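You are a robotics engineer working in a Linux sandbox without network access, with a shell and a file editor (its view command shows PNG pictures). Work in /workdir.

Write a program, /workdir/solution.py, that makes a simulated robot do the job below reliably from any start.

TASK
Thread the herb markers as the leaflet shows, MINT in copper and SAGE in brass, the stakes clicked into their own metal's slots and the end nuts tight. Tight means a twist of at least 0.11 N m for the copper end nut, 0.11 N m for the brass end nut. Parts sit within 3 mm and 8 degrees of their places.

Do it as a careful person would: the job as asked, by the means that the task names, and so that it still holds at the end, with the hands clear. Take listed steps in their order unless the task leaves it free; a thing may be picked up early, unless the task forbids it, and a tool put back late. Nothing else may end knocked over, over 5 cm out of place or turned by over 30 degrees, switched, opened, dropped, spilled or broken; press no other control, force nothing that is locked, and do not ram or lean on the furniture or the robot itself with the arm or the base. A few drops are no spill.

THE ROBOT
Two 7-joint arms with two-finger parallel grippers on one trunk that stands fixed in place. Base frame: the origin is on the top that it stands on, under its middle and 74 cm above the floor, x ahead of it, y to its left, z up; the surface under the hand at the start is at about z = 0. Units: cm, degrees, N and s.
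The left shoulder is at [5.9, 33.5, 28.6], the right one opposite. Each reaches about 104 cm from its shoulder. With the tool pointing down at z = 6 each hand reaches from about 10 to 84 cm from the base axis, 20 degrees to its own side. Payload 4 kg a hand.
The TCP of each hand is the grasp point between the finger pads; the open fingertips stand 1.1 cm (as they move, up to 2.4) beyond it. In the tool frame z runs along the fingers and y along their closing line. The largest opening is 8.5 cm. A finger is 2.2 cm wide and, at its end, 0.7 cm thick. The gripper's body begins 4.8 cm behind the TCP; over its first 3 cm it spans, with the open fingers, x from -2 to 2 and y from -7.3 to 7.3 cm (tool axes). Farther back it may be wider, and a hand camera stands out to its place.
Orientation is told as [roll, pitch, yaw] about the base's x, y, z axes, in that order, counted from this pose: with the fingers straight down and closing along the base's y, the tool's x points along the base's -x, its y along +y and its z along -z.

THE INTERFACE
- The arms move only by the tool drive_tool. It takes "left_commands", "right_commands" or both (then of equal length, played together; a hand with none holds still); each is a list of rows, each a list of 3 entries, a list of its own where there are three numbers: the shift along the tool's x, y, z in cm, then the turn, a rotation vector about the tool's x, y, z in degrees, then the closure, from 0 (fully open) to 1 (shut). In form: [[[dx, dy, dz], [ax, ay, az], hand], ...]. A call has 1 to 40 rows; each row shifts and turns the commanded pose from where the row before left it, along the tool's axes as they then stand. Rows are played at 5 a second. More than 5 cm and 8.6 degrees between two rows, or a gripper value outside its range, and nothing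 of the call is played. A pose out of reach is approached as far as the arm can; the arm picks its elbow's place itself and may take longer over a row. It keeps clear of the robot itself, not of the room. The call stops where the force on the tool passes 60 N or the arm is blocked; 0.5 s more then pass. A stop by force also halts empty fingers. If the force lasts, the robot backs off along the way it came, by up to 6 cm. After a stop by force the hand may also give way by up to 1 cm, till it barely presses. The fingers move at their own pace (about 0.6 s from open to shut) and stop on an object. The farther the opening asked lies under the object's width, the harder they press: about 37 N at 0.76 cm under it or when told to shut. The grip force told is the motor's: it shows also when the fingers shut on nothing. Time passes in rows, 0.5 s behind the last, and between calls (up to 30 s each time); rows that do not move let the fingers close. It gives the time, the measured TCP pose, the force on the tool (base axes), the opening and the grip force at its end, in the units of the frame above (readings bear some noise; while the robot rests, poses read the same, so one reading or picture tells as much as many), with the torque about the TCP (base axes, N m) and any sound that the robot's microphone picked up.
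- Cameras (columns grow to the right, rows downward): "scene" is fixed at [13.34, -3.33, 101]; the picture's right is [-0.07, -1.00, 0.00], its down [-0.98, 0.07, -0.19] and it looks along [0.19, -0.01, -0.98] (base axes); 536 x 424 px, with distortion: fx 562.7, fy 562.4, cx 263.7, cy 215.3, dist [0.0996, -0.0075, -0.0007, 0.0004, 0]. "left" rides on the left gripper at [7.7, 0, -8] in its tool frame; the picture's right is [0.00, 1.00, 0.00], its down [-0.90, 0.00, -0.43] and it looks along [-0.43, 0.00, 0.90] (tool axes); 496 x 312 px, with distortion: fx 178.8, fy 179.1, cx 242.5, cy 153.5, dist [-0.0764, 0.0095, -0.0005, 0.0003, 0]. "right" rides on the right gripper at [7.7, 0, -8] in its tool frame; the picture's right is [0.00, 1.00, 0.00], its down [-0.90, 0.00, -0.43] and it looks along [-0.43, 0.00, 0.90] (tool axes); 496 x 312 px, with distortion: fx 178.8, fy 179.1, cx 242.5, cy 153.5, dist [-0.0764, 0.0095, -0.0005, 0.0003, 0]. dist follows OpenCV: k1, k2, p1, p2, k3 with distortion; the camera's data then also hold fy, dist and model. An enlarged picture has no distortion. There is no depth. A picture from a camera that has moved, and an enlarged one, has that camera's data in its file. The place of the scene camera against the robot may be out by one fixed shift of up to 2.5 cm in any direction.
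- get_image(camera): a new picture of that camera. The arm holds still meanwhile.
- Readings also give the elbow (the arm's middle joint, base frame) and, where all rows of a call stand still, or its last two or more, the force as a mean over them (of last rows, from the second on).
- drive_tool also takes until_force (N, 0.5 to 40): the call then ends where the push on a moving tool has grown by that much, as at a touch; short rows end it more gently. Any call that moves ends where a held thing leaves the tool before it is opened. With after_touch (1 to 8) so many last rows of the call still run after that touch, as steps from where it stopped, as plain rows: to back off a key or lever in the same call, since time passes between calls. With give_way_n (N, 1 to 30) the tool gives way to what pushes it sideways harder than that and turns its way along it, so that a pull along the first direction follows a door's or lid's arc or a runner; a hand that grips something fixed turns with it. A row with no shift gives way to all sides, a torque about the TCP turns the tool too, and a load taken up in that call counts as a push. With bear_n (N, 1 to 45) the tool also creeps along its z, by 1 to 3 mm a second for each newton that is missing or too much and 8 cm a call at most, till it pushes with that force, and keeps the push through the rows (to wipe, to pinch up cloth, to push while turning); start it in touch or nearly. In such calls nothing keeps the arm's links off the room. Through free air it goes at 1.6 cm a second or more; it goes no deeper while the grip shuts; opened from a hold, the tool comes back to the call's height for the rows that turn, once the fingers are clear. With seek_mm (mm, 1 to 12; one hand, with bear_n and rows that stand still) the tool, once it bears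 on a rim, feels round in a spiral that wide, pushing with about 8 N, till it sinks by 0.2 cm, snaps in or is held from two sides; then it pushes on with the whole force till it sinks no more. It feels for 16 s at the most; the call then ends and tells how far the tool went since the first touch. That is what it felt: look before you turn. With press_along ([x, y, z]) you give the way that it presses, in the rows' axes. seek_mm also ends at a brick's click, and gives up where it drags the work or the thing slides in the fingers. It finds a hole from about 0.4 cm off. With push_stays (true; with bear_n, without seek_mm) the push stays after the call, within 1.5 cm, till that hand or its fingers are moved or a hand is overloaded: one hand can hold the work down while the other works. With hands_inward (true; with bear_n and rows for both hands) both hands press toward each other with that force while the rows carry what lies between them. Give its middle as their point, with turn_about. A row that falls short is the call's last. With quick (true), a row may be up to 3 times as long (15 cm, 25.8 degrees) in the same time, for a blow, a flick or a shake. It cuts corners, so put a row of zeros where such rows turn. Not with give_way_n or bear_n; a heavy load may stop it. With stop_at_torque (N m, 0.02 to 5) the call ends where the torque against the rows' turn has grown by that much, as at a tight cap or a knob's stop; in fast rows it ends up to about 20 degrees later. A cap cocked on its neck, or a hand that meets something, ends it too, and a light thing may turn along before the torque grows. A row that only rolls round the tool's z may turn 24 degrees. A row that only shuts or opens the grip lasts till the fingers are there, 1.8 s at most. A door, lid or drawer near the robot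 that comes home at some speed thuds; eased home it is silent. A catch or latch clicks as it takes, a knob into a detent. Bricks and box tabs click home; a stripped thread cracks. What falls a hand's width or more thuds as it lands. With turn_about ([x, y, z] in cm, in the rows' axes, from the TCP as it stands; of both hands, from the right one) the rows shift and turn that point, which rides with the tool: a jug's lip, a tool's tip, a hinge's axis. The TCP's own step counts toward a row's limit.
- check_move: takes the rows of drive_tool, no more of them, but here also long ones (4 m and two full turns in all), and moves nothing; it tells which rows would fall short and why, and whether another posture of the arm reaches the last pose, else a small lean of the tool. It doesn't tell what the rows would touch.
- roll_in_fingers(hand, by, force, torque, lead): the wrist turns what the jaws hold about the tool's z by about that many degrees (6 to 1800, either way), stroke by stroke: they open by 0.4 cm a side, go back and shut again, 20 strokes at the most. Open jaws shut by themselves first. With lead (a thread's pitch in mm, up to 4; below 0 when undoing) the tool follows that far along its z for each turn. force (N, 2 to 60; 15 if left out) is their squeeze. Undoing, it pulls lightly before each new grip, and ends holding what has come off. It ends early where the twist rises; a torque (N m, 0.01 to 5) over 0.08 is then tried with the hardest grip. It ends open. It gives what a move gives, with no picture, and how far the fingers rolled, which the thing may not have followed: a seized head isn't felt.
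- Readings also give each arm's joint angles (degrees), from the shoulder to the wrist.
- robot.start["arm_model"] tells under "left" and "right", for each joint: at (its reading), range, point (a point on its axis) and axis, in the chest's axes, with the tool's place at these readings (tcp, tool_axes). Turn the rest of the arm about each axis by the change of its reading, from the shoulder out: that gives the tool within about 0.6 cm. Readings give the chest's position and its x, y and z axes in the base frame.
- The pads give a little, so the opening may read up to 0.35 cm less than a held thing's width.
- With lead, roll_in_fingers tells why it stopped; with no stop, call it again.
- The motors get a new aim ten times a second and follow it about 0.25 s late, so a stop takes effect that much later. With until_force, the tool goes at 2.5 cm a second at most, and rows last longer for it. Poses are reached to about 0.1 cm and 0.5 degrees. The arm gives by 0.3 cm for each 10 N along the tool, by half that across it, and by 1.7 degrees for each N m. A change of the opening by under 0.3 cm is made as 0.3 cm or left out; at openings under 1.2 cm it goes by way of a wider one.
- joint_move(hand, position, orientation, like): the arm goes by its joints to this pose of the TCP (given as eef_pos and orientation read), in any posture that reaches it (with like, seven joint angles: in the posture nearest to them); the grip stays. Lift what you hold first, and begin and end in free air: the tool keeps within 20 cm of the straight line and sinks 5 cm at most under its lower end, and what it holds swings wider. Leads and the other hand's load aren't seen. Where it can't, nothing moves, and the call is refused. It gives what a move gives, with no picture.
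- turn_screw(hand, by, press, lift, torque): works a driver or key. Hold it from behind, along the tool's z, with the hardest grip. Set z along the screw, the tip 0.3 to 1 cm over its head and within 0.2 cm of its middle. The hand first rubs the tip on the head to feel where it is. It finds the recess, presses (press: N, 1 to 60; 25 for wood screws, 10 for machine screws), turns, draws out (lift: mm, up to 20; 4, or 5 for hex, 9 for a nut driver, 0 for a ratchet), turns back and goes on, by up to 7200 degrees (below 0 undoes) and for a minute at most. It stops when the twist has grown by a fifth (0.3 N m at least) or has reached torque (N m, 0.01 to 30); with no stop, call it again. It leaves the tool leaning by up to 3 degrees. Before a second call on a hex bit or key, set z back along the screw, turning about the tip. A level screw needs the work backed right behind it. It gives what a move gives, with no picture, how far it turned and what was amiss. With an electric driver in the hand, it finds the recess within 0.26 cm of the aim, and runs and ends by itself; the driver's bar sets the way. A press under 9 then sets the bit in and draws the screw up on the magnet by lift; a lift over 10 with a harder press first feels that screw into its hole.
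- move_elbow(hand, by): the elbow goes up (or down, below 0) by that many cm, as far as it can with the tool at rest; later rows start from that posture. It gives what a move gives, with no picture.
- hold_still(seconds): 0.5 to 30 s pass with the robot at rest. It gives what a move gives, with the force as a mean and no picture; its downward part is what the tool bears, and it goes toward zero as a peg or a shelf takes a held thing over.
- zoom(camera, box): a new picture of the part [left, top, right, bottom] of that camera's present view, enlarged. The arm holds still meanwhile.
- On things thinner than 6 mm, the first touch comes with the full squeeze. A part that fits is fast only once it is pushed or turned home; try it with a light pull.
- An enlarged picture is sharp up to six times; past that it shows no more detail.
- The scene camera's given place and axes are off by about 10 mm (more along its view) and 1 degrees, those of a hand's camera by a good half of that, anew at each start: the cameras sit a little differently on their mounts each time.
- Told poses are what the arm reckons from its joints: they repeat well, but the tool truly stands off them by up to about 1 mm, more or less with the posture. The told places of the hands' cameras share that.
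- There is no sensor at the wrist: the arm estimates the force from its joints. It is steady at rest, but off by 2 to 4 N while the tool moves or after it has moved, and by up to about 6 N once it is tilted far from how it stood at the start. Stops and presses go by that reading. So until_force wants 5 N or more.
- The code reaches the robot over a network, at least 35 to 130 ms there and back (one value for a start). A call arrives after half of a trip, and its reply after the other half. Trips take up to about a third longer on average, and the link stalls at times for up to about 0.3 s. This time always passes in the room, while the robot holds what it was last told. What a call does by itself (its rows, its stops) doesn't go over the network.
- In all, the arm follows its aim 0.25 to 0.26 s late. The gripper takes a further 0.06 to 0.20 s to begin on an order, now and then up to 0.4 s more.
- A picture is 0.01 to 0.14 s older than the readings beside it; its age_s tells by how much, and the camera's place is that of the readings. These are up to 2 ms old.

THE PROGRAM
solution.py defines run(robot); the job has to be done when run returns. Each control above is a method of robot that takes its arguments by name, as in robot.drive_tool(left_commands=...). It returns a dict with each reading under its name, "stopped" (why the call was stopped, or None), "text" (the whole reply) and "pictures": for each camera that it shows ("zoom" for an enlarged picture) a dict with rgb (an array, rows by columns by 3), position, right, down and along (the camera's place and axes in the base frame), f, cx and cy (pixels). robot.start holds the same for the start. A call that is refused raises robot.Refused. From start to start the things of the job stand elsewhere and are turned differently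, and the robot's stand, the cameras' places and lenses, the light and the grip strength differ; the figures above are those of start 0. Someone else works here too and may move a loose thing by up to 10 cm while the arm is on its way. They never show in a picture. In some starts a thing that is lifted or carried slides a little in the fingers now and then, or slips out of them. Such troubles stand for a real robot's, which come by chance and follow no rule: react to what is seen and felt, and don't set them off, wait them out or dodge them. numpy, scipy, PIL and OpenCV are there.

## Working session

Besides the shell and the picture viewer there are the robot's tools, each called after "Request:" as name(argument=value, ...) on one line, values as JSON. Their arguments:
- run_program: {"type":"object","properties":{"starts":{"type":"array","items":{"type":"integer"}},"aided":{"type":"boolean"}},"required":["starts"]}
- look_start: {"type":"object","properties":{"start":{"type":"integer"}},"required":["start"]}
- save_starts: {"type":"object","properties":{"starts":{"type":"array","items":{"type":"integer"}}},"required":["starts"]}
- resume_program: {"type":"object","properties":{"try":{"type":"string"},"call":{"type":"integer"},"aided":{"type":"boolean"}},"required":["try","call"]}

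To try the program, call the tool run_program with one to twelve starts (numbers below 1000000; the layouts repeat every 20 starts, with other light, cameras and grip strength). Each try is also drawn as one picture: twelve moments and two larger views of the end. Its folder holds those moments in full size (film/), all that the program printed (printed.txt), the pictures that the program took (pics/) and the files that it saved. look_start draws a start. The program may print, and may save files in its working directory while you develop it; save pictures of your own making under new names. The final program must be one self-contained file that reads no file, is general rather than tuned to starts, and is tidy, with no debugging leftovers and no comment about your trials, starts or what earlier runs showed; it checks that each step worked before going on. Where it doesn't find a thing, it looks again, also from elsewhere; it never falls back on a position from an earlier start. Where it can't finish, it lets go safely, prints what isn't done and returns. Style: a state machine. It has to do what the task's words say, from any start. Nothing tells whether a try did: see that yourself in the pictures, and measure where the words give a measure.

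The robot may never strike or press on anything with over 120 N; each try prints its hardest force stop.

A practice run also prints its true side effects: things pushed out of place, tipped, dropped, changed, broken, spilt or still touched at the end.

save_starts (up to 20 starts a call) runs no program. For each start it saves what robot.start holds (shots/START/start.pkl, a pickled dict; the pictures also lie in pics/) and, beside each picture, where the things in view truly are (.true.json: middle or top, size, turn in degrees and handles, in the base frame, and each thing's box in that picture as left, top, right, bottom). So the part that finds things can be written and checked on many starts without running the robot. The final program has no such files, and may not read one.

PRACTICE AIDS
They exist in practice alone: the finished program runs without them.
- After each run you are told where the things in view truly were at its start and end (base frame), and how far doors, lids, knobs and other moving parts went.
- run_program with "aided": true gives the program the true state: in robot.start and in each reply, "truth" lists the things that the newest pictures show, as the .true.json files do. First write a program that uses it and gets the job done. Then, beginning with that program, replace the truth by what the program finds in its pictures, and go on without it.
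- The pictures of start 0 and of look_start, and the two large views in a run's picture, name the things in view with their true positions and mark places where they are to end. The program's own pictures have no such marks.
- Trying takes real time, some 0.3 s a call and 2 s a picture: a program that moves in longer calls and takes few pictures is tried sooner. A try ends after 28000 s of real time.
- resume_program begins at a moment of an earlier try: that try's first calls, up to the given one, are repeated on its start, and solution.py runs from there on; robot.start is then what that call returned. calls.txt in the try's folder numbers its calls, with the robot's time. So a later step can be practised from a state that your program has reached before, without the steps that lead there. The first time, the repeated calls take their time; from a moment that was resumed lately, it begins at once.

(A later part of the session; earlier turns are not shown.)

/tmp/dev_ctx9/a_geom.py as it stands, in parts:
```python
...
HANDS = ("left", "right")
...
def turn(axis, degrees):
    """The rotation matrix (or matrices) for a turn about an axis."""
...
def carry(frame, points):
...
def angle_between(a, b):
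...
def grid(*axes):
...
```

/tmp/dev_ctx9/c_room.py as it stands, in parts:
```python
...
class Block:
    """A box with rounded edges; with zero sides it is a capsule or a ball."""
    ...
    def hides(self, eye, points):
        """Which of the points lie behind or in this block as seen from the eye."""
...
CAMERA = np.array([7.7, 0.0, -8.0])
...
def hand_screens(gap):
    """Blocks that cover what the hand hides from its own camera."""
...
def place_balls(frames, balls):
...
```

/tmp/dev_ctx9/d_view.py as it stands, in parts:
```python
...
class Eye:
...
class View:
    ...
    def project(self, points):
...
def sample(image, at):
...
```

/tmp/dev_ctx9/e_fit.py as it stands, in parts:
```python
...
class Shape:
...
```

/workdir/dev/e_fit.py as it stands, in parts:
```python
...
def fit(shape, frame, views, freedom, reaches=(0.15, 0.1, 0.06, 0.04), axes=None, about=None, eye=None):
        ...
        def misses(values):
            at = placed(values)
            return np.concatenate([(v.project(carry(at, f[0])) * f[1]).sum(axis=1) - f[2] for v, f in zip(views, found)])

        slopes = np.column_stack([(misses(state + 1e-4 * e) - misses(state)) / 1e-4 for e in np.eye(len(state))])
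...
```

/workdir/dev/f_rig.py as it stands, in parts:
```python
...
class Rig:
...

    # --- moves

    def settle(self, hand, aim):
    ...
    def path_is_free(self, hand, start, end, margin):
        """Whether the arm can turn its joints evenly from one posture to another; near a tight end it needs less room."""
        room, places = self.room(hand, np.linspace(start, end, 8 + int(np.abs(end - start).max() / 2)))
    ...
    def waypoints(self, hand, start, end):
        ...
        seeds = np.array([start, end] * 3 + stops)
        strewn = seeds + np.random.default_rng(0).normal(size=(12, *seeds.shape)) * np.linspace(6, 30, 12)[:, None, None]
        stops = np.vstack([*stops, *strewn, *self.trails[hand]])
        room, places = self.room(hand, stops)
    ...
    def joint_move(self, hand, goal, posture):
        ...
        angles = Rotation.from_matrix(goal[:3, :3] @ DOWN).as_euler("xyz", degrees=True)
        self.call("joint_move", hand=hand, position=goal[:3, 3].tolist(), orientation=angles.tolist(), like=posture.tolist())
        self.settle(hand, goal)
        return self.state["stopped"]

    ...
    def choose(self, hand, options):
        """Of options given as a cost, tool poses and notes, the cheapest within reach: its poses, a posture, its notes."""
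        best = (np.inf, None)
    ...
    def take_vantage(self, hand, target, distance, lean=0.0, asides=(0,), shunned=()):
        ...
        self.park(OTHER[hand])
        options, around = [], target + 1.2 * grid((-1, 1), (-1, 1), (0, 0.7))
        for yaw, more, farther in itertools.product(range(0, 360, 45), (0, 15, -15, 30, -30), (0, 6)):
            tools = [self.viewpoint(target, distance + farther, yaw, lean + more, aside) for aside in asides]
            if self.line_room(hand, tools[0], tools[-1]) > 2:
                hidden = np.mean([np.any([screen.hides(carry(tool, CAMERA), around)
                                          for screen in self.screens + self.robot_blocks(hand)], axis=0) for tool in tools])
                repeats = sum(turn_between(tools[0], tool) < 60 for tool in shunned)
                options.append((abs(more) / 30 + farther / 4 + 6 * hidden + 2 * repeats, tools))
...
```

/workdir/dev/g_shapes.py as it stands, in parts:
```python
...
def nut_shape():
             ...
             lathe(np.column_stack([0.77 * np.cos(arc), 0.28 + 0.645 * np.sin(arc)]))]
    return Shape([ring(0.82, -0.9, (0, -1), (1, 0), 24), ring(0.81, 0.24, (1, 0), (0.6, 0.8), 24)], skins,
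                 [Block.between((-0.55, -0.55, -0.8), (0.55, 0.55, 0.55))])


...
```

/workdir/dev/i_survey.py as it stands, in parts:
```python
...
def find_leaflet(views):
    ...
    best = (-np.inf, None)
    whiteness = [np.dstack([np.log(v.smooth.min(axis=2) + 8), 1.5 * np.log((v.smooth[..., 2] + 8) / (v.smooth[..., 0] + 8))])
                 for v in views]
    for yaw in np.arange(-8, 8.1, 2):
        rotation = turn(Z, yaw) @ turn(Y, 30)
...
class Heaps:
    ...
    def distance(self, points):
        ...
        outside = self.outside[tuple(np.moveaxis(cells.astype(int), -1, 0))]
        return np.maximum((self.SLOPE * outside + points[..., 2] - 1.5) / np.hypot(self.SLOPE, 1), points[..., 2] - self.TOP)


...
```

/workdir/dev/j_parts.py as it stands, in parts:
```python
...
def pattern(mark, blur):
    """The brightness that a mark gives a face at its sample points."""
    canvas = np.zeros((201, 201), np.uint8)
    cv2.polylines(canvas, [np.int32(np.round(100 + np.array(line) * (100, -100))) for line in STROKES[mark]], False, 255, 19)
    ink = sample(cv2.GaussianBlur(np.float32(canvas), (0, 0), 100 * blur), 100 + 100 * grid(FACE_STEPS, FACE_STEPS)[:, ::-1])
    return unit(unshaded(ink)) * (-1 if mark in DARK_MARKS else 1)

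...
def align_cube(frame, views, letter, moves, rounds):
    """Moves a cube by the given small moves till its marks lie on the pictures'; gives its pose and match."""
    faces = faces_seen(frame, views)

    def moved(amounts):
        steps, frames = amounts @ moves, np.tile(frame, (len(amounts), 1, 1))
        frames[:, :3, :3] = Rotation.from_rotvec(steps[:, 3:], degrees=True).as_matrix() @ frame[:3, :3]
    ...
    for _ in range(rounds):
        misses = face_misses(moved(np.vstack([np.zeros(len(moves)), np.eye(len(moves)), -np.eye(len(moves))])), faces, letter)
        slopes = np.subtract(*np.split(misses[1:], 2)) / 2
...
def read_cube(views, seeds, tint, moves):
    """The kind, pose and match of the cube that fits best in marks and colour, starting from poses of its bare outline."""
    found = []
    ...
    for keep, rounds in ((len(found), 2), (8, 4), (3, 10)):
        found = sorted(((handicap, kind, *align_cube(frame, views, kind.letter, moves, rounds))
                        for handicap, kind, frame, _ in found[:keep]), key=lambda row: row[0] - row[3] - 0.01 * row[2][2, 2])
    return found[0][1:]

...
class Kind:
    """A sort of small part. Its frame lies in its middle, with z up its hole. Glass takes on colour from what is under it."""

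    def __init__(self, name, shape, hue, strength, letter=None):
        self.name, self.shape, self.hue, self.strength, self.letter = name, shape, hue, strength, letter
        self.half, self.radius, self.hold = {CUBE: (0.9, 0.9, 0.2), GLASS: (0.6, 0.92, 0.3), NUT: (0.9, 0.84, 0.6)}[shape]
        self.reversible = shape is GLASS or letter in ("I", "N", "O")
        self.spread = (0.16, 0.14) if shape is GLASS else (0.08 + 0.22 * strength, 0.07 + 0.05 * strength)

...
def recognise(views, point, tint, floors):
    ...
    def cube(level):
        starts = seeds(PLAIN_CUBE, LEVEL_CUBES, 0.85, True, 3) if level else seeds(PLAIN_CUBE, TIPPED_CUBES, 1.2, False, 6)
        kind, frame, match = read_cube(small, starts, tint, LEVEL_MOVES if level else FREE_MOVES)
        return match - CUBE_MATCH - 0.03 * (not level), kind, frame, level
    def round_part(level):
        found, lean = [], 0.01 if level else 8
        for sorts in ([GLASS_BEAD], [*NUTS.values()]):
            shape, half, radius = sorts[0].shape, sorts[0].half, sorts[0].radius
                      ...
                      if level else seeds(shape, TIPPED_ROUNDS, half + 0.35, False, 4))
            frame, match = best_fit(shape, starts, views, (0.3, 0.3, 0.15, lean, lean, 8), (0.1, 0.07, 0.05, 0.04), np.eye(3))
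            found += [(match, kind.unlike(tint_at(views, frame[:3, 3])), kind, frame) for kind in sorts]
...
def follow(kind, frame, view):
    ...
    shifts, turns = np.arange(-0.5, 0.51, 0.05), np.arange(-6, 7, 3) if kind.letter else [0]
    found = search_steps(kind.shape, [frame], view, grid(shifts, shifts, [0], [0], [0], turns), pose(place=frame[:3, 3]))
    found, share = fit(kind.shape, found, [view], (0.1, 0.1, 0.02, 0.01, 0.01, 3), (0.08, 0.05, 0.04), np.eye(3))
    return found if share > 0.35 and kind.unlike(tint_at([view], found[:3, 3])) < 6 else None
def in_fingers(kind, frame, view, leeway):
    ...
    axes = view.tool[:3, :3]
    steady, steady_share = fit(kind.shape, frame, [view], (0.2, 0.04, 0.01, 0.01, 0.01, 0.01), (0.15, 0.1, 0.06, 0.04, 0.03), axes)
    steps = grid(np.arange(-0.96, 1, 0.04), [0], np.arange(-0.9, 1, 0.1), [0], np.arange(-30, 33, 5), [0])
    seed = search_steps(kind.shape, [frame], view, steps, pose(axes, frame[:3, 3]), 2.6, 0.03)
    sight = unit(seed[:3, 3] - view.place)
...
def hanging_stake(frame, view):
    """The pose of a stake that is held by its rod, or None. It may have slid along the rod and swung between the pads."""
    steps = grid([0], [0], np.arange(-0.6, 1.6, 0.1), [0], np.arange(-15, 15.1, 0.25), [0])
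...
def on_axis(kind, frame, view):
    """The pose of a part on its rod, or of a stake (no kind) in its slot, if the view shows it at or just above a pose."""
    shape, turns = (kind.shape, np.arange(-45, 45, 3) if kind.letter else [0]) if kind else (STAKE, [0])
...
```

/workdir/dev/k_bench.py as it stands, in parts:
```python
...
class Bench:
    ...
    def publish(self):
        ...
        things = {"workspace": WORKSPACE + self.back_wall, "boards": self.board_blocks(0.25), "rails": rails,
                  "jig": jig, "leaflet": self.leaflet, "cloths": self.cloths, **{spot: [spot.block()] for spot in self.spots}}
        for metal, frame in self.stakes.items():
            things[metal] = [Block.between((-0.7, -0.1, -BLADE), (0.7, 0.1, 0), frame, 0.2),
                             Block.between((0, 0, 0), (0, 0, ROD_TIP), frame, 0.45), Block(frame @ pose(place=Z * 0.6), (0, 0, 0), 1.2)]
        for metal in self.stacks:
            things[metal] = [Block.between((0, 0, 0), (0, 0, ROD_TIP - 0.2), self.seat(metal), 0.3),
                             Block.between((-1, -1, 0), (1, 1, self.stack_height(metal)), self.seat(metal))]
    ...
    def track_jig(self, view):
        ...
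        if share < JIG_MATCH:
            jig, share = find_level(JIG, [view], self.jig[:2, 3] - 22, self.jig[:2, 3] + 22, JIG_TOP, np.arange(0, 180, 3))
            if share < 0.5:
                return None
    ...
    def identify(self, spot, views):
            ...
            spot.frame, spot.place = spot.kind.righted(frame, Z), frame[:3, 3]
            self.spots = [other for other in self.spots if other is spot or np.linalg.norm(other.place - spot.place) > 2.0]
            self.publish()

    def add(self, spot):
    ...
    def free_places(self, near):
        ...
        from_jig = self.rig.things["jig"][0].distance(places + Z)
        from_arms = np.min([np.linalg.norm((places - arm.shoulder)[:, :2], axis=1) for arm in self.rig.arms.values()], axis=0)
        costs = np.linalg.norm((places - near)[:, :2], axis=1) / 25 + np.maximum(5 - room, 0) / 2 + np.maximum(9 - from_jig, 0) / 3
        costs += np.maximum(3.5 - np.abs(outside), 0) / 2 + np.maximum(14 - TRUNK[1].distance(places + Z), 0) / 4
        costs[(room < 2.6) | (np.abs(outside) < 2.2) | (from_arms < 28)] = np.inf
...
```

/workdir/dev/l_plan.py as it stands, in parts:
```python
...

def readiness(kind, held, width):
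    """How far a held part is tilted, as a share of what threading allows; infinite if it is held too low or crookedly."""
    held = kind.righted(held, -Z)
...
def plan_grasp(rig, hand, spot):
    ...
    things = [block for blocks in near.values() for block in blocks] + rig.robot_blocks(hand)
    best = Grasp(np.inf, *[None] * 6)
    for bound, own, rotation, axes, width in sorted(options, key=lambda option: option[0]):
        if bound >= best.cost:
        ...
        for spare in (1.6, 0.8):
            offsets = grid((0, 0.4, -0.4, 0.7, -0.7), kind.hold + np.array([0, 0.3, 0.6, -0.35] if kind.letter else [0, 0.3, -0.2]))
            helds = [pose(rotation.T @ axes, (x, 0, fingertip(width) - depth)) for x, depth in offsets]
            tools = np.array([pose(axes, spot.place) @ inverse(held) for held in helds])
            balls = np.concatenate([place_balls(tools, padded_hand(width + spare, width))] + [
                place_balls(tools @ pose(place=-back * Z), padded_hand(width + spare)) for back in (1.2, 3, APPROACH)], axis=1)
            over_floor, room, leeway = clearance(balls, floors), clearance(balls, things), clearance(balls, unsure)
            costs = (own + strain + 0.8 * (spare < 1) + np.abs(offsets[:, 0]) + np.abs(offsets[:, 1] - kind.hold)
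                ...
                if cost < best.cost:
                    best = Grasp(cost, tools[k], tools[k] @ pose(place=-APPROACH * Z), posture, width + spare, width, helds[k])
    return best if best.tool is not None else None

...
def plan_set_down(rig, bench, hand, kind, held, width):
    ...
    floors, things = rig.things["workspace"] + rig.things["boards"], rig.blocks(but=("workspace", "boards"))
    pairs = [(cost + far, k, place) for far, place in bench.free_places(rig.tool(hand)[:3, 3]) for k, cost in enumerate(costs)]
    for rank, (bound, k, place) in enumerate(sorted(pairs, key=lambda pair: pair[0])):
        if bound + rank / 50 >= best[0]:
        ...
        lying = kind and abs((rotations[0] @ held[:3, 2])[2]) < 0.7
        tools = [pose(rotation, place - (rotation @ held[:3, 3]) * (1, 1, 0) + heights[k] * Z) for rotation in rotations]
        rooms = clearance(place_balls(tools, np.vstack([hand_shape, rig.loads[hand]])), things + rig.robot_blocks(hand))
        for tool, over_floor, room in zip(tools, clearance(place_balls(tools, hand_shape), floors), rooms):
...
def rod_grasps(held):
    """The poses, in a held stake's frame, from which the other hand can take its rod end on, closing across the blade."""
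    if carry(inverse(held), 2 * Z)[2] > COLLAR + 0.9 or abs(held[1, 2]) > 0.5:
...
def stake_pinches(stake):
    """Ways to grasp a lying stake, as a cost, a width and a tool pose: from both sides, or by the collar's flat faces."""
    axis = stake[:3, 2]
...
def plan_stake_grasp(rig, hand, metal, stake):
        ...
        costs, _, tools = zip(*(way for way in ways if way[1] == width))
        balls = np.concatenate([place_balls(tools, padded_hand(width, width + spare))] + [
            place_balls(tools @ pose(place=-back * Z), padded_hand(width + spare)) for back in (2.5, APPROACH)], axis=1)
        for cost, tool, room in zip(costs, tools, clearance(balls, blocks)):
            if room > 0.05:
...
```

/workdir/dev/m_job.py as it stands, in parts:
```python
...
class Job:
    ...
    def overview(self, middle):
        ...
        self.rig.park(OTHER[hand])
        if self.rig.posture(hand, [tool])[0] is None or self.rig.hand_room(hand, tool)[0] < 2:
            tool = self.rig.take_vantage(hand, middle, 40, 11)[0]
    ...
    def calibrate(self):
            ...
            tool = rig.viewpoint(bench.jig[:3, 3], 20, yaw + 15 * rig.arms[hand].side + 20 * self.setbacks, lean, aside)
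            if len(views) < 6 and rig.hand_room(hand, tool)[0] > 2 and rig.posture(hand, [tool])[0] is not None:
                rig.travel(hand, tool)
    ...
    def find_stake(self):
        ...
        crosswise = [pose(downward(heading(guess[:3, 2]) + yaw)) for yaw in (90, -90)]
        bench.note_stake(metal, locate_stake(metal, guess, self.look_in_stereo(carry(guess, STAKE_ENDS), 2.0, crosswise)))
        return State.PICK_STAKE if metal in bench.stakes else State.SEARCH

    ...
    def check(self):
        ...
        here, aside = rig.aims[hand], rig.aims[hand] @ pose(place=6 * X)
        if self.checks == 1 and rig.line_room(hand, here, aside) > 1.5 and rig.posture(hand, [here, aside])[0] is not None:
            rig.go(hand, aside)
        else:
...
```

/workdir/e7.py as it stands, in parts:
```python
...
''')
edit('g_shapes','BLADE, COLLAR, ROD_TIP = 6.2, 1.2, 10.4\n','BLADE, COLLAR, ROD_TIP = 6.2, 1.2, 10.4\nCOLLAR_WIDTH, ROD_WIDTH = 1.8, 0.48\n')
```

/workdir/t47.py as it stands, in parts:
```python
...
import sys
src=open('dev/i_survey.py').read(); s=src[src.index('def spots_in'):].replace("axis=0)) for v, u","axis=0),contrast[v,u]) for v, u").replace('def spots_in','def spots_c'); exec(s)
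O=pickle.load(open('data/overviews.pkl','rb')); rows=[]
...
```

```bash
cd /workdir && cp -r dev /tmp/dev_ctx11 && python3 - <<'E'
from ed import *
edit('e_fit','''            return np.concatenate([(v.project(carry(at, f[0])) * f[1]).sum(axis=1) - f[2] for v, f in zip(views, found)])
''','''            return np.concatenate([(view.project(carry(at, points)) * normals).sum(axis=1) - edges
                                   for view, (points, normals, edges, *_) in zip(views, found)])
''')
edit('f_rig','''"""Whether the arm can turn its joints evenly from one posture to another; near a tight end it needs less room."""''',
'''"""Whether the joints can turn evenly from one posture to another; near a tight end less room will do."""''',
'''        strewn = seeds + np.random.default_rng(0).normal(size=(12, *seeds.shape)) * np.linspace(6, 30, 12)[:, None, None]
''','''        strewn = np.random.default_rng(0).normal(seeds, np.linspace(6, 30, 12)[:, None, None])
''','''        self.call("joint_move", hand=hand, position=goal[:3, 3].tolist(), orientation=angles.tolist(), like=posture.tolist())
''','''        self.call("joint_move", hand=hand, position=goal[:3, 3].tolist(), orientation=angles.tolist(),
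                  like=posture.tolist())
''','''"""Of options given as a cost, tool poses and notes, the cheapest within reach: its poses, a posture, its notes."""''',
'''"""Of options (a cost, tool poses, notes), the cheapest within reach: its poses, a posture and its notes."""''',
'''        options, around = [], target + 1.2 * grid((-1, 1), (-1, 1), (0, 0.7))
''','''        options, around = [], target + 1.2 * grid((-1, 1), (-1, 1), (0, 0.7))
        screens = self.screens + self.robot_blocks(hand)
''','''                hidden = np.mean([np.any([screen.hides(carry(tool, CAMERA), around)
                                          for screen in self.screens + self.robot_blocks(hand)], axis=0) for tool in tools])
''','''                hidden = np.mean([np.any([screen.hides(carry(tool, CAMERA), around) for screen in screens], axis=0)
                                  for tool in tools])
''')
edit('i_survey','''    whiteness = [np.dstack([np.log(v.smooth.min(axis=2) + 8), 1.5 * np.log((v.smooth[..., 2] + 8) / (v.smooth[..., 0] + 8))])
                 for v in views]
''','''    whiteness = [np.dstack([light.min(axis=2), 1.5 * (light[..., 2] - light[..., 0])])
                 for light in (np.log(view.smooth + 8) for view in views)]
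''','''        return np.maximum((self.SLOPE * outside + points[..., 2] - 1.5) / np.hypot(self.SLOPE, 1), points[..., 2] - self.TOP)
''','''        heights = points[..., 2]
        return np.maximum((self.SLOPE * outside + heights - 1.5) / np.hypot(self.SLOPE, 1), heights - self.TOP)
''')
edit('j_parts','''    canvas = np.zeros((201, 201), np.uint8)
    cv2.polylines(canvas, [np.int32(np.round(100 + np.array(line) * (100, -100))) for line in STROKES[mark]], False, 255, 19)
    ink = sample(cv2.GaussianBlur(np.float32(canvas), (0, 0), 100 * blur), 100 + 100 * grid(FACE_STEPS, FACE_STEPS)[:, ::-1])
''','''    lines = [np.int32(np.round(100 + np.array(line) * (100, -100))) for line in STROKES[mark]]
    canvas = np.float32(cv2.polylines(np.zeros((201, 201), np.uint8), lines, False, 255, 19))
    ink = sample(cv2.GaussianBlur(canvas, (0, 0), 100 * blur), 100 + 100 * grid(FACE_STEPS, FACE_STEPS)[:, ::-1])
''','''    faces = faces_seen(frame, views)

''','''    faces = faces_seen(frame, views)
    probes = np.vstack([np.zeros(len(moves)), np.eye(len(moves)), -np.eye(len(moves))])

''','''moved(np.vstack([np.zeros(len(moves)), np.eye(len(moves)), -np.eye(len(moves))])), faces''','''moved(probes), faces''',
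'''"""The kind, pose and match of the cube that fits best in marks and colour, starting from poses of its bare outline."""''',
'''"""The kind, pose and match of the cube that fits best in marks and colour, from poses of its bare outline."""''',
'''        found = sorted(((handicap, kind, *align_cube(frame, views, kind.letter, moves, rounds))
                        for handicap, kind, frame, _ in found[:keep]), key=lambda row: row[0] - row[3] - 0.01 * row[2][2, 2])
''','''        found = [(handicap, kind, *align_cube(frame, views, kind.letter, moves, rounds))
                 for handicap, kind, frame, _ in found[:keep]]
        found.sort(key=lambda row: row[0] - row[3] - 0.01 * row[2][2, 2])
''','''    """A sort of small part. Its frame lies in its middle, with z up its hole. Glass takes on colour from what is under it."""
''','''    """A sort of small part. Its frame lies in its middle, with z up its hole.

    Its tint may vary by the spread, along and across its hue; glass takes on colour from what lies under it.
    """

    SIZES = {CUBE: (0.9, 0.9, 0.2), GLASS: (0.6, 0.92, 0.3), NUT: (0.9, 0.84, 0.6)}
''','''{CUBE: (0.9, 0.9, 0.2), GLASS: (0.6, 0.92, 0.3), NUT: (0.9, 0.84, 0.6)}[shape]''','''self.SIZES[shape]''',
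'''        starts = seeds(PLAIN_CUBE, LEVEL_CUBES, 0.85, True, 3) if level else seeds(PLAIN_CUBE, TIPPED_CUBES, 1.2, False, 6)
''','''        starts = (seeds(PLAIN_CUBE, LEVEL_CUBES, 0.85, True, 3)
                  if level else seeds(PLAIN_CUBE, TIPPED_CUBES, 1.2, False, 6))
''','''        found, lean = [], 0.01 if level else 8
''','''        found, freedom = [], (0.3, 0.3, 0.15, 0.01, 0.01, 8) if level else (0.3, 0.3, 0.15, 8, 8, 8)
''','''views, (0.3, 0.3, 0.15, lean, lean, 8), (0.1''','''views, freedom, (0.1''',
'''    found = search_steps(kind.shape, [frame], view, grid(shifts, shifts, [0], [0], [0], turns), pose(place=frame[:3, 3]))
''','''    steps = grid(shifts, shifts, [0], [0], [0], turns)
    found = search_steps(kind.shape, [frame], view, steps, pose(place=frame[:3, 3]))
''','''    steady, steady_share = fit(kind.shape, frame, [view], (0.2, 0.04, 0.01, 0.01, 0.01, 0.01), (0.15, 0.1, 0.06, 0.04, 0.03), axes)
''','''    steady, steady_share = fit(kind.shape, frame, [view], (0.2, 0.04, 0.01, 0.01, 0.01, 0.01),
                               (0.15, 0.1, 0.06, 0.04, 0.03), axes)
''','''"""The pose of a stake that is held by its rod, or None. It may have slid along the rod and swung between the pads."""''',
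'''"""The pose of a stake that is held by its rod, or None. It may have slid and swung between the pads."""''',
'''"""The pose of a part on its rod, or of a stake (no kind) in its slot, if the view shows it at or just above a pose."""''',
'''"""The pose of a part on its rod or a stake (no kind) in its slot, if it is seen at or just above a pose."""''')
edit('k_bench','''                  "jig": jig, "leaflet": self.leaflet, "cloths": self.cloths, **{spot: [spot.block()] for spot in self.spots}}
''','''                  "jig": jig, "leaflet": self.leaflet, "cloths": self.cloths}
        things.update({spot: [spot.block()] for spot in self.spots})
''','''                             Block.between((0, 0, 0), (0, 0, ROD_TIP), frame, 0.45), Block(frame @ pose(place=Z * 0.6), (0, 0, 0), 1.2)]
''','''                             Block.between((0, 0, 0), (0, 0, ROD_TIP), frame, 0.45),
                             Block(frame @ pose(place=Z * COLLAR / 2), (0, 0, 0), 1.2)]
''','''            jig, share = find_level(JIG, [view], self.jig[:2, 3] - 22, self.jig[:2, 3] + 22, JIG_TOP, np.arange(0, 180, 3))
''','''            middle = self.jig[:2, 3]
            jig, share = find_level(JIG, [view], middle - 22, middle + 22, JIG_TOP, np.arange(0, 180, 3))
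''','''            self.spots = [other for other in self.spots if other is spot or np.linalg.norm(other.place - spot.place) > 2.0]
''','''            self.spots = [other for other in self.spots
                          if other is spot or np.linalg.norm(other.place - spot.place) > 2.0]
''','''        from_arms = np.min([np.linalg.norm((places - arm.shoulder)[:, :2], axis=1) for arm in self.rig.arms.values()], axis=0)
        costs = np.linalg.norm((places - near)[:, :2], axis=1) / 25 + np.maximum(5 - room, 0) / 2 + np.maximum(9 - from_jig, 0) / 3
''','''        from_arms = np.minimum(*(np.linalg.norm((places - self.rig.arms[h].shoulder)[:, :2], axis=1) for h in HANDS))
        costs = np.linalg.norm((places - near)[:, :2], axis=1) / 25
        costs += np.maximum(5 - room, 0) / 2 + np.maximum(9 - from_jig, 0) / 3
''')
edit('l_plan','''"""How far a held part is tilted, as a share of what threading allows; infinite if it is held too low or crookedly."""''',
'''"""A held part's tilt as a share of what threading allows; infinite if it is held too low or crookedly."""''',
'''    best = Grasp(np.inf, *[None] * 6)
''','''    deeper = np.array([0, 0.3, 0.6, -0.35] if kind.letter else [0, 0.3, -0.2])
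    offsets, best = grid((0, 0.4, -0.4, 0.7, -0.7), kind.hold + deeper), Grasp(np.inf, *[None] * 6)
''','''            offsets = grid((0, 0.4, -0.4, 0.7, -0.7), kind.hold + np.array([0, 0.3, 0.6, -0.35] if kind.letter else [0, 0.3, -0.2]))
''','','''            balls = np.concatenate([place_balls(tools, padded_hand(width + spare, width))] + [
                place_balls(tools @ pose(place=-back * Z), padded_hand(width + spare)) for back in (1.2, 3, APPROACH)], axis=1)
''','''            balls = swept(tools, width, spare, (1.2, 3, APPROACH))
''','''                    best = Grasp(cost, tools[k], tools[k] @ pose(place=-APPROACH * Z), posture, width + spare, width, helds[k])
''','''                    hover = tools[k] @ pose(place=-APPROACH * Z)
                    best = Grasp(cost, tools[k], hover, posture, width + spare, width, helds[k])
''','''        balls = np.concatenate([place_balls(tools, padded_hand(width, width + spare))] + [
            place_balls(tools @ pose(place=-back * Z), padded_hand(width + spare)) for back in (2.5, APPROACH)], axis=1)
''','''        balls = swept(tools, width, spare, (2.5, APPROACH))
''','''def readiness(kind, held, width):''','''def swept(tools, width, spare, backs):
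    """The hand at each tool pose, both open and shut on a width, and open on its way there from so far back."""
    on_the_way = [place_balls(tools @ pose(place=-back * Z), padded_hand(width + spare)) for back in backs]
    return np.concatenate([place_balls(tools, padded_hand(width, width + spare)), *on_the_way], axis=1)


def readiness(kind, held, width):''','''    pairs = [(cost + far, k, place) for far, place in bench.free_places(rig.tool(hand)[:3, 3]) for k, cost in enumerate(costs)]
''','''    places = bench.free_places(rig.tool(hand)[:3, 3])
    pairs = [(cost + far, k, place) for far, place in places for k, cost in enumerate(costs)]
''','''        tools = [pose(rotation, place - (rotation @ held[:3, 3]) * (1, 1, 0) + heights[k] * Z) for rotation in rotations]
''','''        tools = [pose(axes, place - (axes @ held[:3, 3]) * (1, 1, 0) + heights[k] * Z) for axes in rotations]
''','''"""The poses, in a held stake's frame, from which the other hand can take its rod end on, closing across the blade."""''',
'''"""Poses in a held stake's frame from which the other hand can take its rod end on, closing across the blade."""''',
'''"""Ways to grasp a lying stake, as a cost, a width and a tool pose: from both sides, or by the collar's flat faces."""''',
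'''"""Ways to grasp a lying stake, as a cost, a width and a tool pose: from both sides, or by the collar's faces."""''')
edit('m_job','''        bench.note_stake(metal, locate_stake(metal, guess, self.look_in_stereo(carry(guess, STAKE_ENDS), 2.0, crosswise)))
''','''        views = self.look_in_stereo(carry(guess, STAKE_ENDS), 2.0, crosswise)
        bench.note_stake(metal, locate_stake(metal, guess, views))
''','''        if self.checks == 1 and rig.line_room(hand, here, aside) > 1.5 and rig.posture(hand, [here, aside])[0] is not None:
''','''        if self.checks == 1 and rig.line_room(hand, here, aside) > 1.5 and rig.reaches(hand, [here, aside]):
''','''if self.rig.posture(hand, [tool])[0] is None or self.rig.hand_room''','''if not self.rig.reaches(hand, [tool]) or self.rig.hand_room''',
'''and rig.posture(hand, [tool])[0] is not None:''','''and rig.reaches(hand, [tool]):''')
edit('f_rig','''    # --- moves
''','''    def reaches(self, hand, tools):
        return self.posture(hand, tools)[0] is not None

    # --- moves
''')
E
./build.sh; awk 'length($0)>120 {print FILENAME":"FNR": "$0}' dev/[a-w]_*.py; python3 t30.py; python3 -c "
import numpy as np
s=np.random.rand(5,7); a=np.random.default_rng(0).normal(s,np.linspace(6,30,12)[:,None,None]); b=s+np.random.default_rng(0).normal(size=(12,*s.shape))*np.linspace(6,30,12)[:,None,None]; print(a.shape,abs(a-b).max())"; python3 t75.py; ls data/ev_g2*; cat /tmp/ev.err
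```

```text
  2464  15063 123988 solution.py
unused globals ['Step', '_', 'pattern', 'run']
(12, 5, 7) 0.0
left (np.float64(28.1), array([ 28.94, -41.46,   2.67]), array([ 0.03, -0.77, -0.64]), array([-1.  , -0.04,  0.  ]), 3.2800000000000002)
[ 4.15 -0.89] []
right (np.float64(28.0), array([ 28.93, -41.31,   2.57]), array([ 0.03, -0.82, -0.57]), array([-1.  , -0.04,  0.  ]), 3.2800000000000002)
[ 3.76 -1.14] [[-51.23  47.25 -78.01 127.43  44.37  82.91 142.12]]ls: cannot access 'data/ev_g2*': No such file or directory
```

```bash
cd /workdir && for i in $(seq 56); do pgrep -f evrec.py >/dev/null || break; sleep 10; done; ls data/ev_g2* 2>/dev/null
```

```text
(no output)
```

```bash
cd /workdir && for i in $(seq 57); do pgrep -f evrec.py >/dev/null || break; sleep 10; done; ls data/ev_g2* 2>/dev/null
```

```text
data/ev_g2_0.pkl
data/ev_g2_1.pkl
```

```bash
cd /workdir && cat /tmp/ev.err; python3 cmprec.py g2 | cut -c1-220; python3 - <<'E'
import sys; sys.path.insert(0,'/workdir')
from lib import *
def load(t):
    R={}
    for f in glob.glob(f'data/ev_{t}_*.pkl'): R.update(pickle.load(open(f,'rb')))
    return {(c['run'],tuple(c['zs'])):(i,c) for i,c in R.items()}
A,B=load('new'),load('g2')
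for k,(i,c) in B.items():
    r=c['r']
    if r and 'nut' in r[0] and r[1][2,2]<-0.3: print('down',i,k,r[1][:3,3],r[1][:3,2],r[2])
    if k in A:
        a=A[k][1]['r']
        if (a is None)!=(r is None) or a and (a[0]!=r[0] or angle_between(a[1][:3,2],r[1][:3,2])>10 and 'nut' in r[0] or 10<angle_between(a[1][:3,2],r[1][:3,2])<170): print('diff',i,k,a and (a[0],a[1][:3,3],a[1][:3,2]),r and (r[0],r[1][:3,3],r[1][:3,2]))
E
```

```text
g2 Counter({'ok': 809, 'none': 395, 'WRONG': 41, 'MISS': 24})
   110 020_start3 [334, 336] WRONG N bead for none e 15.21 [('N', 0.964)]
   172 020_start6 [284, 286] WRONG O bead for R bead e 5.19 [('O', 0.945)]
   247 021_start0 [543, 545] WRONG R bead for O bead e 5.17 [('R', 0.943)]
   266 021_start0 [652, 654] MISS glass bead [('A', 0.469), ('A', 0.538)]
   271 021_start0 [679, 681] WRONG glass bead for glass bead e 1.19 [('I', 0.456), ('A', 0.54)]
   272 021_start0 [683, 685] MISS glass bead [('R', 0.473), ('R', 0.479)]
   273 021_start0 [688, 690] MISS glass bead [('R', 0.501), ('R', 0.51)]
   289 021_start0 [774, 776] WRONG brass end nut for glass bead e 0.99 [('A', 0.464), ('O', 0.417)]
   291 021_start0 [786, 788] WRONG copper end nut for glass bead e 0.97 [('M', 0.437), ('M', 0.487)]
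   341 021_start22 [431, 433] WRONG O bead for none e 31.72 [('O', 0.957)]
   342 021_start22 [435, 437] WRONG R bead for none e 29.47 [('R', 0.953)]
   347 021_start22 [464, 466] WRONG S bead for none e 13.39 [('S', 0.968)]
   349 021_start22 [486, 488] WRONG S bead for none e 13.41 [('S', 0.969)]
   352 021_start22 [513, 515] WRONG S bead for none e 13.39 [('S', 0.968)]
   521 022_start25 [145, 147] WRONG glass bead for none e 51.42 [('I', 0.513), ('I', 0.53)]
   618 028_start80 [242, 244] WRONG glass bead for none e 21.38 [('I', 0.691), ('I', 0.69)]
   625 028_start80 [367, 369] WRONG glass bead for copper end nut e 9.25 [('R', 0.462), ('R', 0.524)]
   721 028_start82 [501, 503] MISS N bead [('N', 0.772), ('N', 0.791)]
   732 028_start82 [561, 563] WRONG glass bead for N bead e 6.82 [('R', 0.441), ('R', 0.563)]
   745 028_start82 [644, 646] MISS N bead [('O', 0.511), ('R', 0.602)]
   746 028_start82 [650, 652] MISS N bead [('O', 0.508), ('R', 0.545)]
   747 028_start82 [660, 662] MISS N bead [('O', 0.505), ('N', 0.578)]
   748 028_start82 [665, 667] MISS N bead [('N', 0.754), ('N', 0.735)]
   749 028_start82 [669, 671] MISS N bead [('N', 0.76), ('R', 0.605)]
   751 028_start82 [680, 682] WRONG glass bead for N bead e 0.46 [('O', 0.481), ('R', 0.556)]
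   752 028_start82 [685, 687] MISS N bead [('N', 0.758), ('N', 0.74)]
   755 028_start82 [702, 704] MISS N bead [('O', 0.502), ('R', 0.536)]
   758 028_start82 [725, 727] MISS N bead [('O', 0.509), ('R', 0.569)]
   762 028_start82 [746, 748] MISS N bead [('N', 0.76), ('N', 0.758)]
   777 028_start82 [827, 829] MISS N bead [('N', 0.755), ('N', 0.563)]
   783 028_start83 [152, 154] WRONG glass bead for none e 42.61 [('I', 0.582), ('G', 0.452)]
   821 028_start84 [257, 259] WRONG glass bead for none e 16.14 [('T', 0.466), ('T', 0.555)]
   858 028_start85 [311, 313] WRONG glass bead for glass bead e 9.20 [('O', 0.435), ('R', 0.512)]
   863 028_start85 [337, 339] WRONG glass bead for glass bead e 9.20 [('M', 0.53), ('O', 0.528)]
   915 028_start87 [271, 273] WRONG glass bead for copper end nut e 14.43 [('R', 0.467), ('R', 0.56)]
   960 028_start88 [393, 395] WRONG glass bead for A bead e 7.37 [('R', 0.495), ('R', 0.574)]
   1008 029_start101 [333, 335] WRONG N bead for none e 50.29 [('N', 0.971)]
   1054 029_start101 [759, 761] WRONG copper end nut for glass bead e 0.74 [('M', 0.504), ('A', 0.446)]
   1069 029_start101 [846, 848] WRONG copper end nut for glass bead e 0.88 [('O', 0.627), ('A', 0.495)]
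   1072 029_start101 [863, 865] WRONG copper end nut for glass bead e 0.95 [('M', 0.426), ('A', 0.55)]
   1073 029_start101 [868, 870] WRONG glass bead for glass bead e 0.84 [('A', 0.417), ('E', 0.548)]
   1074 029_start101 [872, 874] WRONG copper end nut for glass bead e 1.02 [('A', 0.444), ('A', 0.525)]
   1085 029_start101 [931, 933] WRONG glass bead for glass bead e 0.96 [('A', 0.407), ('A', 0.489)]
   1096 029_start101 [988, 990] WRONG brass end nut for glass bead e 1.13 [('N', 0.469), ('M', 0.494)]
   1099 029_start101 [1007, 1009] WRONG glass bead for glass bead e 43.45 [('S', 0.471), ('S', 0.539)]
   1158 029_start103 [514, 516] WRONG R bead for O bead e 5.19 [('R', 0.951)]
   1273 029_start106 [712, 714] WRONG glass bead for glass bead e 0.90 [('I', 0.467), ('A', 0.552)]
   1274 029_start106 [719, 721] MISS brass end nut [('I', 0.474), ('I', 0.546)]
   1284 029_start106 [777, 779] WRONG R bead for O bead e 5.21 [('R', 0.974)]
   1286 029_start106 [789, 791] MISS brass end nut [('A', 0.403), ('M', 0.554)]
   1287 029_start106 [801, 803] MISS brass end nut [('A', 0.48), ('A', 0.529)]
   1288 029_start106 [808, 810] MISS brass end nut [('M', 0.5), ('M', 0.55)]
   1289 029_start106 [815, 817] WRONG copper end nut for glass bead e 0.91 [('I', 0.471), ('A', 0.554)]
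   1290 029_start106 [822, 824] MISS brass end nut [('I', 0.475), ('I', 0.475)]
   1291 029_start106 [828, 830] WRONG glass bead for glass bead e 0.93 [('I', 0.468), ('I', 0.508)]
   1292 029_start106 [837, 839] WRONG glass bead for glass bead e 0.95 [('I', 0.469), ('I', 0.462)]
   1293 029_start106 [847, 849] WRONG brass end nut for brass end nut e 0.54 [('I', 0.636), ('A', 0.646)]
   1294 029_start106 [857, 859] WRONG glass bead for glass bead e 0.93 [('I', 0.462), ('A', 0.559)]
   1295 029_start106 [865, 867] MISS brass end nut [('I', 0.471), ('A', 0.518)]
   1296 029_start106 [870, 872] MISS brass end nut [('A', 0.407), ('M', 0.557)]
   1297 029_start106 [877, 879] MISS brass end nut [('I', 0.46), ('A', 0.553)]
   1298 029_start106 [884, 886] MISS brass end nut [('A', 0.462), ('I', 0.533)]
   1299 029_start106 [891, 893] MISS brass end nut [('M', 0.493), ('M', 0.582)]
   1300 029_start106 [898, 900] WRONG copper end nut for glass bead e 0.97 [('A', 0.423), ('I', 0.477)]
   1308 029_start107 [289, 291] WRONG E bead for none e 26.28 [('E', 0.962)]
M 80 [0.86 0.87 0.87] 0.927 | A 52 [0.91 0.91 0.91] 0.95 | I 42 [0.88 0.9  0.9 ] 0.965 | G 71 [0.91 0.92 0.92] 0.958 | T 80 [0.81 0.85 0.89] 0.9455 | E 62 [0.88 0.89 0.9 ] 0.941 | S 55 [0.87 0.9  0.92] 0.957 | N 65 [0.81
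best cube match with nothing there [0.67 0.68 0.69 0.69 0.71 0.75 0.76 0.76]
best cube match on rounds [0.67 0.67 0.68 0.68 0.68 0.69 0.7  0.7 ]
diff 241 ('021_start0', (508, 510)) ('brass end nut', array([43.17, -6.  ,  8.4 ]), array([-0.,  0.,  1.])) None
diff 271 ('021_start0', (679, 681)) None ('glass bead', array([44.09, -4.81,  8.01]), array([-0., -0.,  1.]))
down 519 ('022_start24', (530, 532)) [ 48.   -34.19   0.86] [-0.  0. -1.] True
diff 519 ('022_start24', (530, 532)) ('brass end nut', array([ 48.02, -34.  ,   0.96]), array([0., 0., 1.])) ('brass end nut', array([ 48.  , -34.19,   0.86]), array([-0.,  0., -1.]))
diff 625 ('028_start80', (367, 369)) None ('glass bead', array([ 46.61, -10.03,   0.88]), array([ 0.03, -1.  , -0.  ]))
diff 751 ('028_start82', (680, 682)) None ('glass bead', array([ 43.8 , -36.35,   0.9 ]), array([-0.64, -0.76, -0.  ]))
down 1289 ('029_start106', (815, 817)) [ 34.72 -11.62   8.34] [-0.  0. -1.] True
down 1293 ('029_start106', (847, 849)) [ 36.65 -11.4    8.41] [ 0. -0. -1.] True
diff 960 ('028_start88', (393, 395)) None ('glass bead', array([38.05,  9.3 ,  0.97]), array([ 0.34,  0.94, -0.  ]))
down 1300 ('029_start106', (898, 900)) [ 34.7  -11.6    8.28] [-0. -0. -1.] True
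```

```bash
cd /workdir && python3 showrec.py g2 521 618 625 732 783 821 858 915 960 1099 519 751
```

```text
(no output)
```

View /workdir/v/m.png

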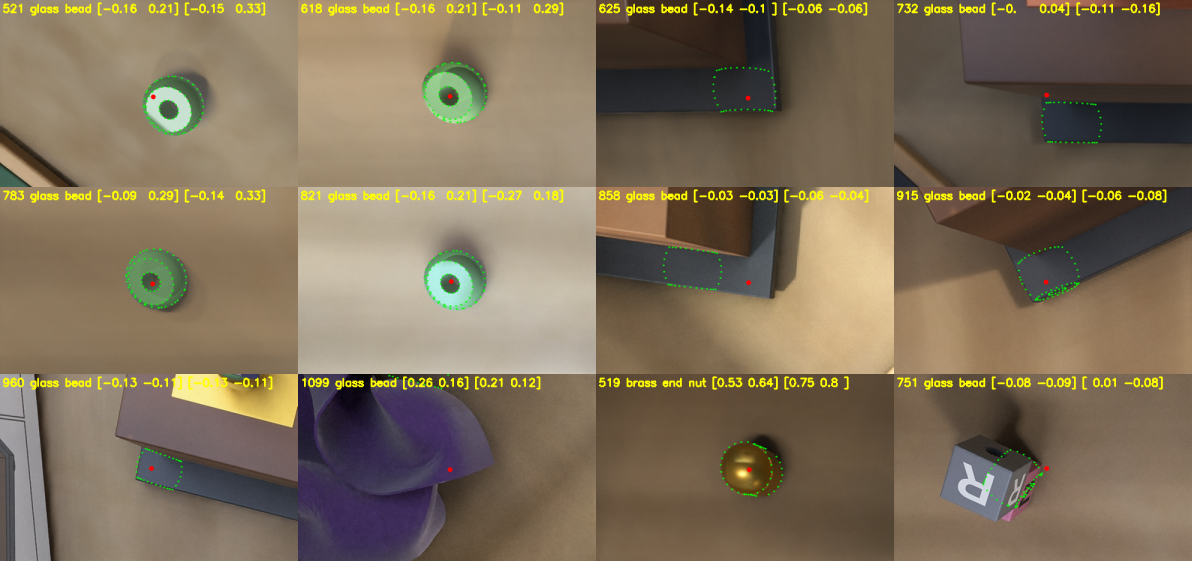

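```bash
cd /workdir && python3 - <<'E'
from ed import *
edit('g_shapes','''    return Shape([ring(0.82, -0.9, (0, -1), (1, 0), 24), ring(0.81, 0.24, (1, 0), (0.6, 0.8), 24)], skins,
                 [Block.between((-0.55, -0.55, -0.8), (0.55, 0.55, 0.55))])
''','''    edges = [ring(0.82, -0.9, (0, -1), (1, 0), 24), ring(0.81, 0.24, (1, 0), (0.6, 0.8), 24),
             ring(0.26, -0.9, (0, -1), count=12)]
    return Shape(edges, skins, [Block.between((-0.55, -0.55, -0.8), (0.55, 0.55, 0.55))])
''')
E
./build.sh; cat > t76.py <<'E'
from lib import *
import sys
from cmprec import name
part=int(sys.argv[1]); R={}
for f in glob.glob('data/ev_g2_*.pkl'): R.update(pickle.load(open(f,'rb')))
f=open('data/rec.pkl','rb'); i=-1; out={}
while 1:
    try: c=pickle.load(f); i+=1
    except EOFError: break
    if i%2!=part or i not in R: continue
    r=R[i]['r']
    if not (r and r[0][1]!=' ' or c['run']=='029_start106' and i>1272 and abs(c['P'][0]-36.5)<1): continue
    vs=[]
    for l in c['views']:
        e=Eye(l['mount']); e.error=l['eye']; vs.append(View(l['pic'],e,l['tool'],[s.moved(l['tool']) for s in hand_screens(l['gap'])]))
    P,floors=c['P'],c['floors']; rows=[]
    for level in (True,False):
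        if not level and r and r[2]: continue
        def seeds(shape, rotations, rise, level, most):
            return [seed for floor in (floors if level else floors[:1]) for seed in search_plane(shape, vs, P[:2] - 2.8, P[:2] + 2.8, floor + rise, rotations, 0.06, most, 0.2)]
        for sorts in ([GLASS_BEAD],[*NUTS.values()]):
            k=sorts[0]
            for tag,rot,rise,most in ((('up',[np.eye(3)],k.half,2),('down',[turn(X,180)],k.half,1),('lie',LYING_ROUNDS,k.radius,2)) if level else (('tip',TIPPED_ROUNDS,k.half+.35,4),)):
                if tag=='down' and k is GLASS_BEAD: continue
                F,m=best_fit(k.shape,seeds(k.shape,rot,rise,level,most),vs,(0.3, 0.3, 0.15, 0.01, 0.01, 8) if level else (0.3, 0.3, 0.15, 8, 8, 8),(0.1, 0.07, 0.05, 0.04), np.eye(3))
                t=tint_at(vs,F[:3,3]); kk=min(sorts,key=lambda s:s.unlike(t)); rows.append((kk.name,tag,m,t,F))
    out[i]=(c['run'],c['P'],[(name(n),np.array(p)) for n,p in c['truth']],rows)
pickle.dump(out,open(f'data/t76_{part}.pkl','wb'))
E
time (python3 t76.py 0 & python3 t76.py 1; wait)
```

```text
  2465  15071 124039 solution.py
real	1m6.492s
user	2m8.702s
sys	0m2.151s
```

```bash
cd /workdir && cat > t77.py <<'E'
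from lib import *
O={}
for p in (0,1): O.update(pickle.load(open(f'data/t76_{p}.pkl','rb')))
K={k.name:k for k in KINDS}; real={521,618,783,821}
true=[];false=[]
for i,(run,P,ts,rows) in sorted(O.items()):
    sc=[(m-0.1*K[n].unlike(t)-0.1*(tag=='tip'),n,tag,m,K[n].unlike(t),F) for n,tag,m,t,F in rows]; sc.sort(key=lambda r:-r[0])
    s=sc[0]; ok=i in real or any(n==s[1] and np.linalg.norm(p-s[5][:3,3])<.45 for n,p in ts)
    (true if ok else false).append((round(s[0],2),i,run[4:],s[1][:6],s[2],round(s[3],2),round(s[4],1),'| 2nd',sc[1][1][:6],sc[1][2],round(sc[1][0],2)))
print(len(true)); 
for r in sorted(true)[:22]: print(*r)
print('close seconds')
for r in sorted(true,key=lambda r:r[0]-r[-1])[:14]: print(*r)
print('false')
for r in sorted(false)[::-1][:30]: print(*r)
E
python3 t77.py
```

```text
278
0.3 1286 start106 brass  tip 0.47 0.7 | 2nd brass  down 0.23
0.31 1288 start106 brass  tip 0.47 0.5 | 2nd brass  down 0.25
0.32 1274 start106 brass  lie 0.34 0.2 | 2nd brass  down 0.3
0.33 1294 start106 brass  lie 0.39 0.5 | 2nd glass  lie 0.31
0.34 1292 start106 brass  lie 0.36 0.2 | 2nd glass  lie 0.29
0.35 1300 start106 brass  lie 0.37 0.3 | 2nd brass  down 0.29
0.36 505 start24 glass  up 0.46 1.0 | 2nd glass  lie 0.25
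0.37 594 start49 glass  up 0.52 1.5 | 2nd glass  lie 0.16
0.38 363 start24 glass  up 0.48 1.0 | 2nd glass  lie 0.23
0.39 1293 start106 brass  lie 0.42 0.3 | 2nd brass  down 0.27
0.4 118 start3 copper up 0.48 0.8 | 2nd copper lie 0.31
0.4 942 start88 glass  lie 0.5 1.0 | 2nd glass  up 0.2
0.4 1291 start106 brass  lie 0.44 0.4 | 2nd glass  lie 0.31
0.41 1273 start106 brass  lie 0.42 0.1 | 2nd brass  down 0.32
0.42 519 start24 brass  up 0.52 1.0 | 2nd brass  down 0.41
0.43 944 start88 glass  up 0.52 0.9 | 2nd glass  lie 0.23
0.44 102 start3 glass  up 0.51 0.7 | 2nd glass  lie 0.3
0.44 309 start21 glass  up 0.5 0.6 | 2nd glass  lie 0.32
0.44 364 start24 glass  up 0.54 1.0 | 2nd glass  lie 0.18
0.44 575 start43 copper up 0.54 0.9 | 2nd copper down 0.3
0.44 782 start83 glass  up 0.52 0.8 | 2nd glass  lie 0.25
0.44 848 start85 glass  lie 0.49 0.5 | 2nd glass  up 0.21
close seconds
0.42 519 start24 brass  up 0.52 1.0 | 2nd brass  down 0.41
0.32 1274 start106 brass  lie 0.34 0.2 | 2nd brass  down 0.3
0.33 1294 start106 brass  lie 0.39 0.5 | 2nd glass  lie 0.31
0.34 1292 start106 brass  lie 0.36 0.2 | 2nd glass  lie 0.29
0.31 1288 start106 brass  tip 0.47 0.5 | 2nd brass  down 0.25
0.35 1300 start106 brass  lie 0.37 0.3 | 2nd brass  down 0.29
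0.3 1286 start106 brass  tip 0.47 0.7 | 2nd brass  down 0.23
0.41 1273 start106 brass  lie 0.42 0.1 | 2nd brass  down 0.32
0.4 118 start3 copper up 0.48 0.8 | 2nd copper lie 0.31
0.4 1291 start106 brass  lie 0.44 0.4 | 2nd glass  lie 0.31
0.36 505 start24 glass  up 0.46 1.0 | 2nd glass  lie 0.25
0.44 309 start21 glass  up 0.5 0.6 | 2nd glass  lie 0.32
0.39 1293 start106 brass  lie 0.42 0.3 | 2nd brass  down 0.27
0.46 313 start21 glass  up 0.52 0.6 | 2nd glass  lie 0.33
false
0.37 1096 start101 brass  lie 0.4 0.3 | 2nd glass  up 0.28
0.33 1290 start106 brass  tip 0.45 0.2 | 2nd brass  lie 0.31
0.33 271 start0 glass  up 0.43 1.0 | 2nd glass  lie 0.16
0.32 1297 start106 glass  lie 0.42 1.0 | 2nd brass  tip 0.29
0.32 858 start85 glass  lie 0.49 1.7 | 2nd glass  up 0.07
0.31 1295 start106 brass  tip 0.43 0.2 | 2nd brass  lie 0.29
0.3 1298 start106 brass  tip 0.44 0.4 | 2nd glass  lie 0.28
0.29 863 start85 glass  lie 0.45 1.6 | 2nd glass  up 0.06
0.29 625 start80 glass  lie 0.47 1.8 | 2nd copper lie 0.12
0.28 1296 start106 brass  tip 0.46 0.8 | 2nd brass  down 0.25
0.28 1069 start101 copper lie 0.31 0.3 | 2nd copper down 0.26
0.25 1074 start101 copper up 0.49 2.4 | 2nd glass  up 0.11
0.25 1073 start101 brass  down 0.32 0.8 | 2nd glass  lie 0.25
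0.25 960 start88 glass  lie 0.46 2.1 | 2nd glass  up 0.04
0.25 915 start87 glass  lie 0.44 1.9 | 2nd glass  up 0.03
0.25 751 start82 glass  lie 0.46 2.1 | 2nd copper up 0.07
0.24 732 start82 glass  lie 0.48 2.4 | 2nd copper up -0.01
0.23 1299 start106 brass  tip 0.42 0.8 | 2nd brass  down 0.22
0.23 1054 start101 copper tip 0.53 2.0 | 2nd copper up 0.15
0.21 1287 start106 glass  tip 0.46 1.5 | 2nd glass  up 0.21
0.21 289 start0 brass  up 0.47 2.6 | 2nd brass  lie 0.17
0.2 1099 start101 glass  tip 0.55 2.5 | 2nd glass  up -0.2
0.19 1085 start101 glass  lie 0.43 2.4 | 2nd glass  up 0.18
0.17 1072 start101 copper up 0.5 3.3 | 2nd glass  up 0.16
0.15 1284 start106 glass  lie 0.34 2.0 | 2nd glass  up 0.02
0.09 291 start0 copper up 0.43 3.3 | 2nd copper lie 0.06
```

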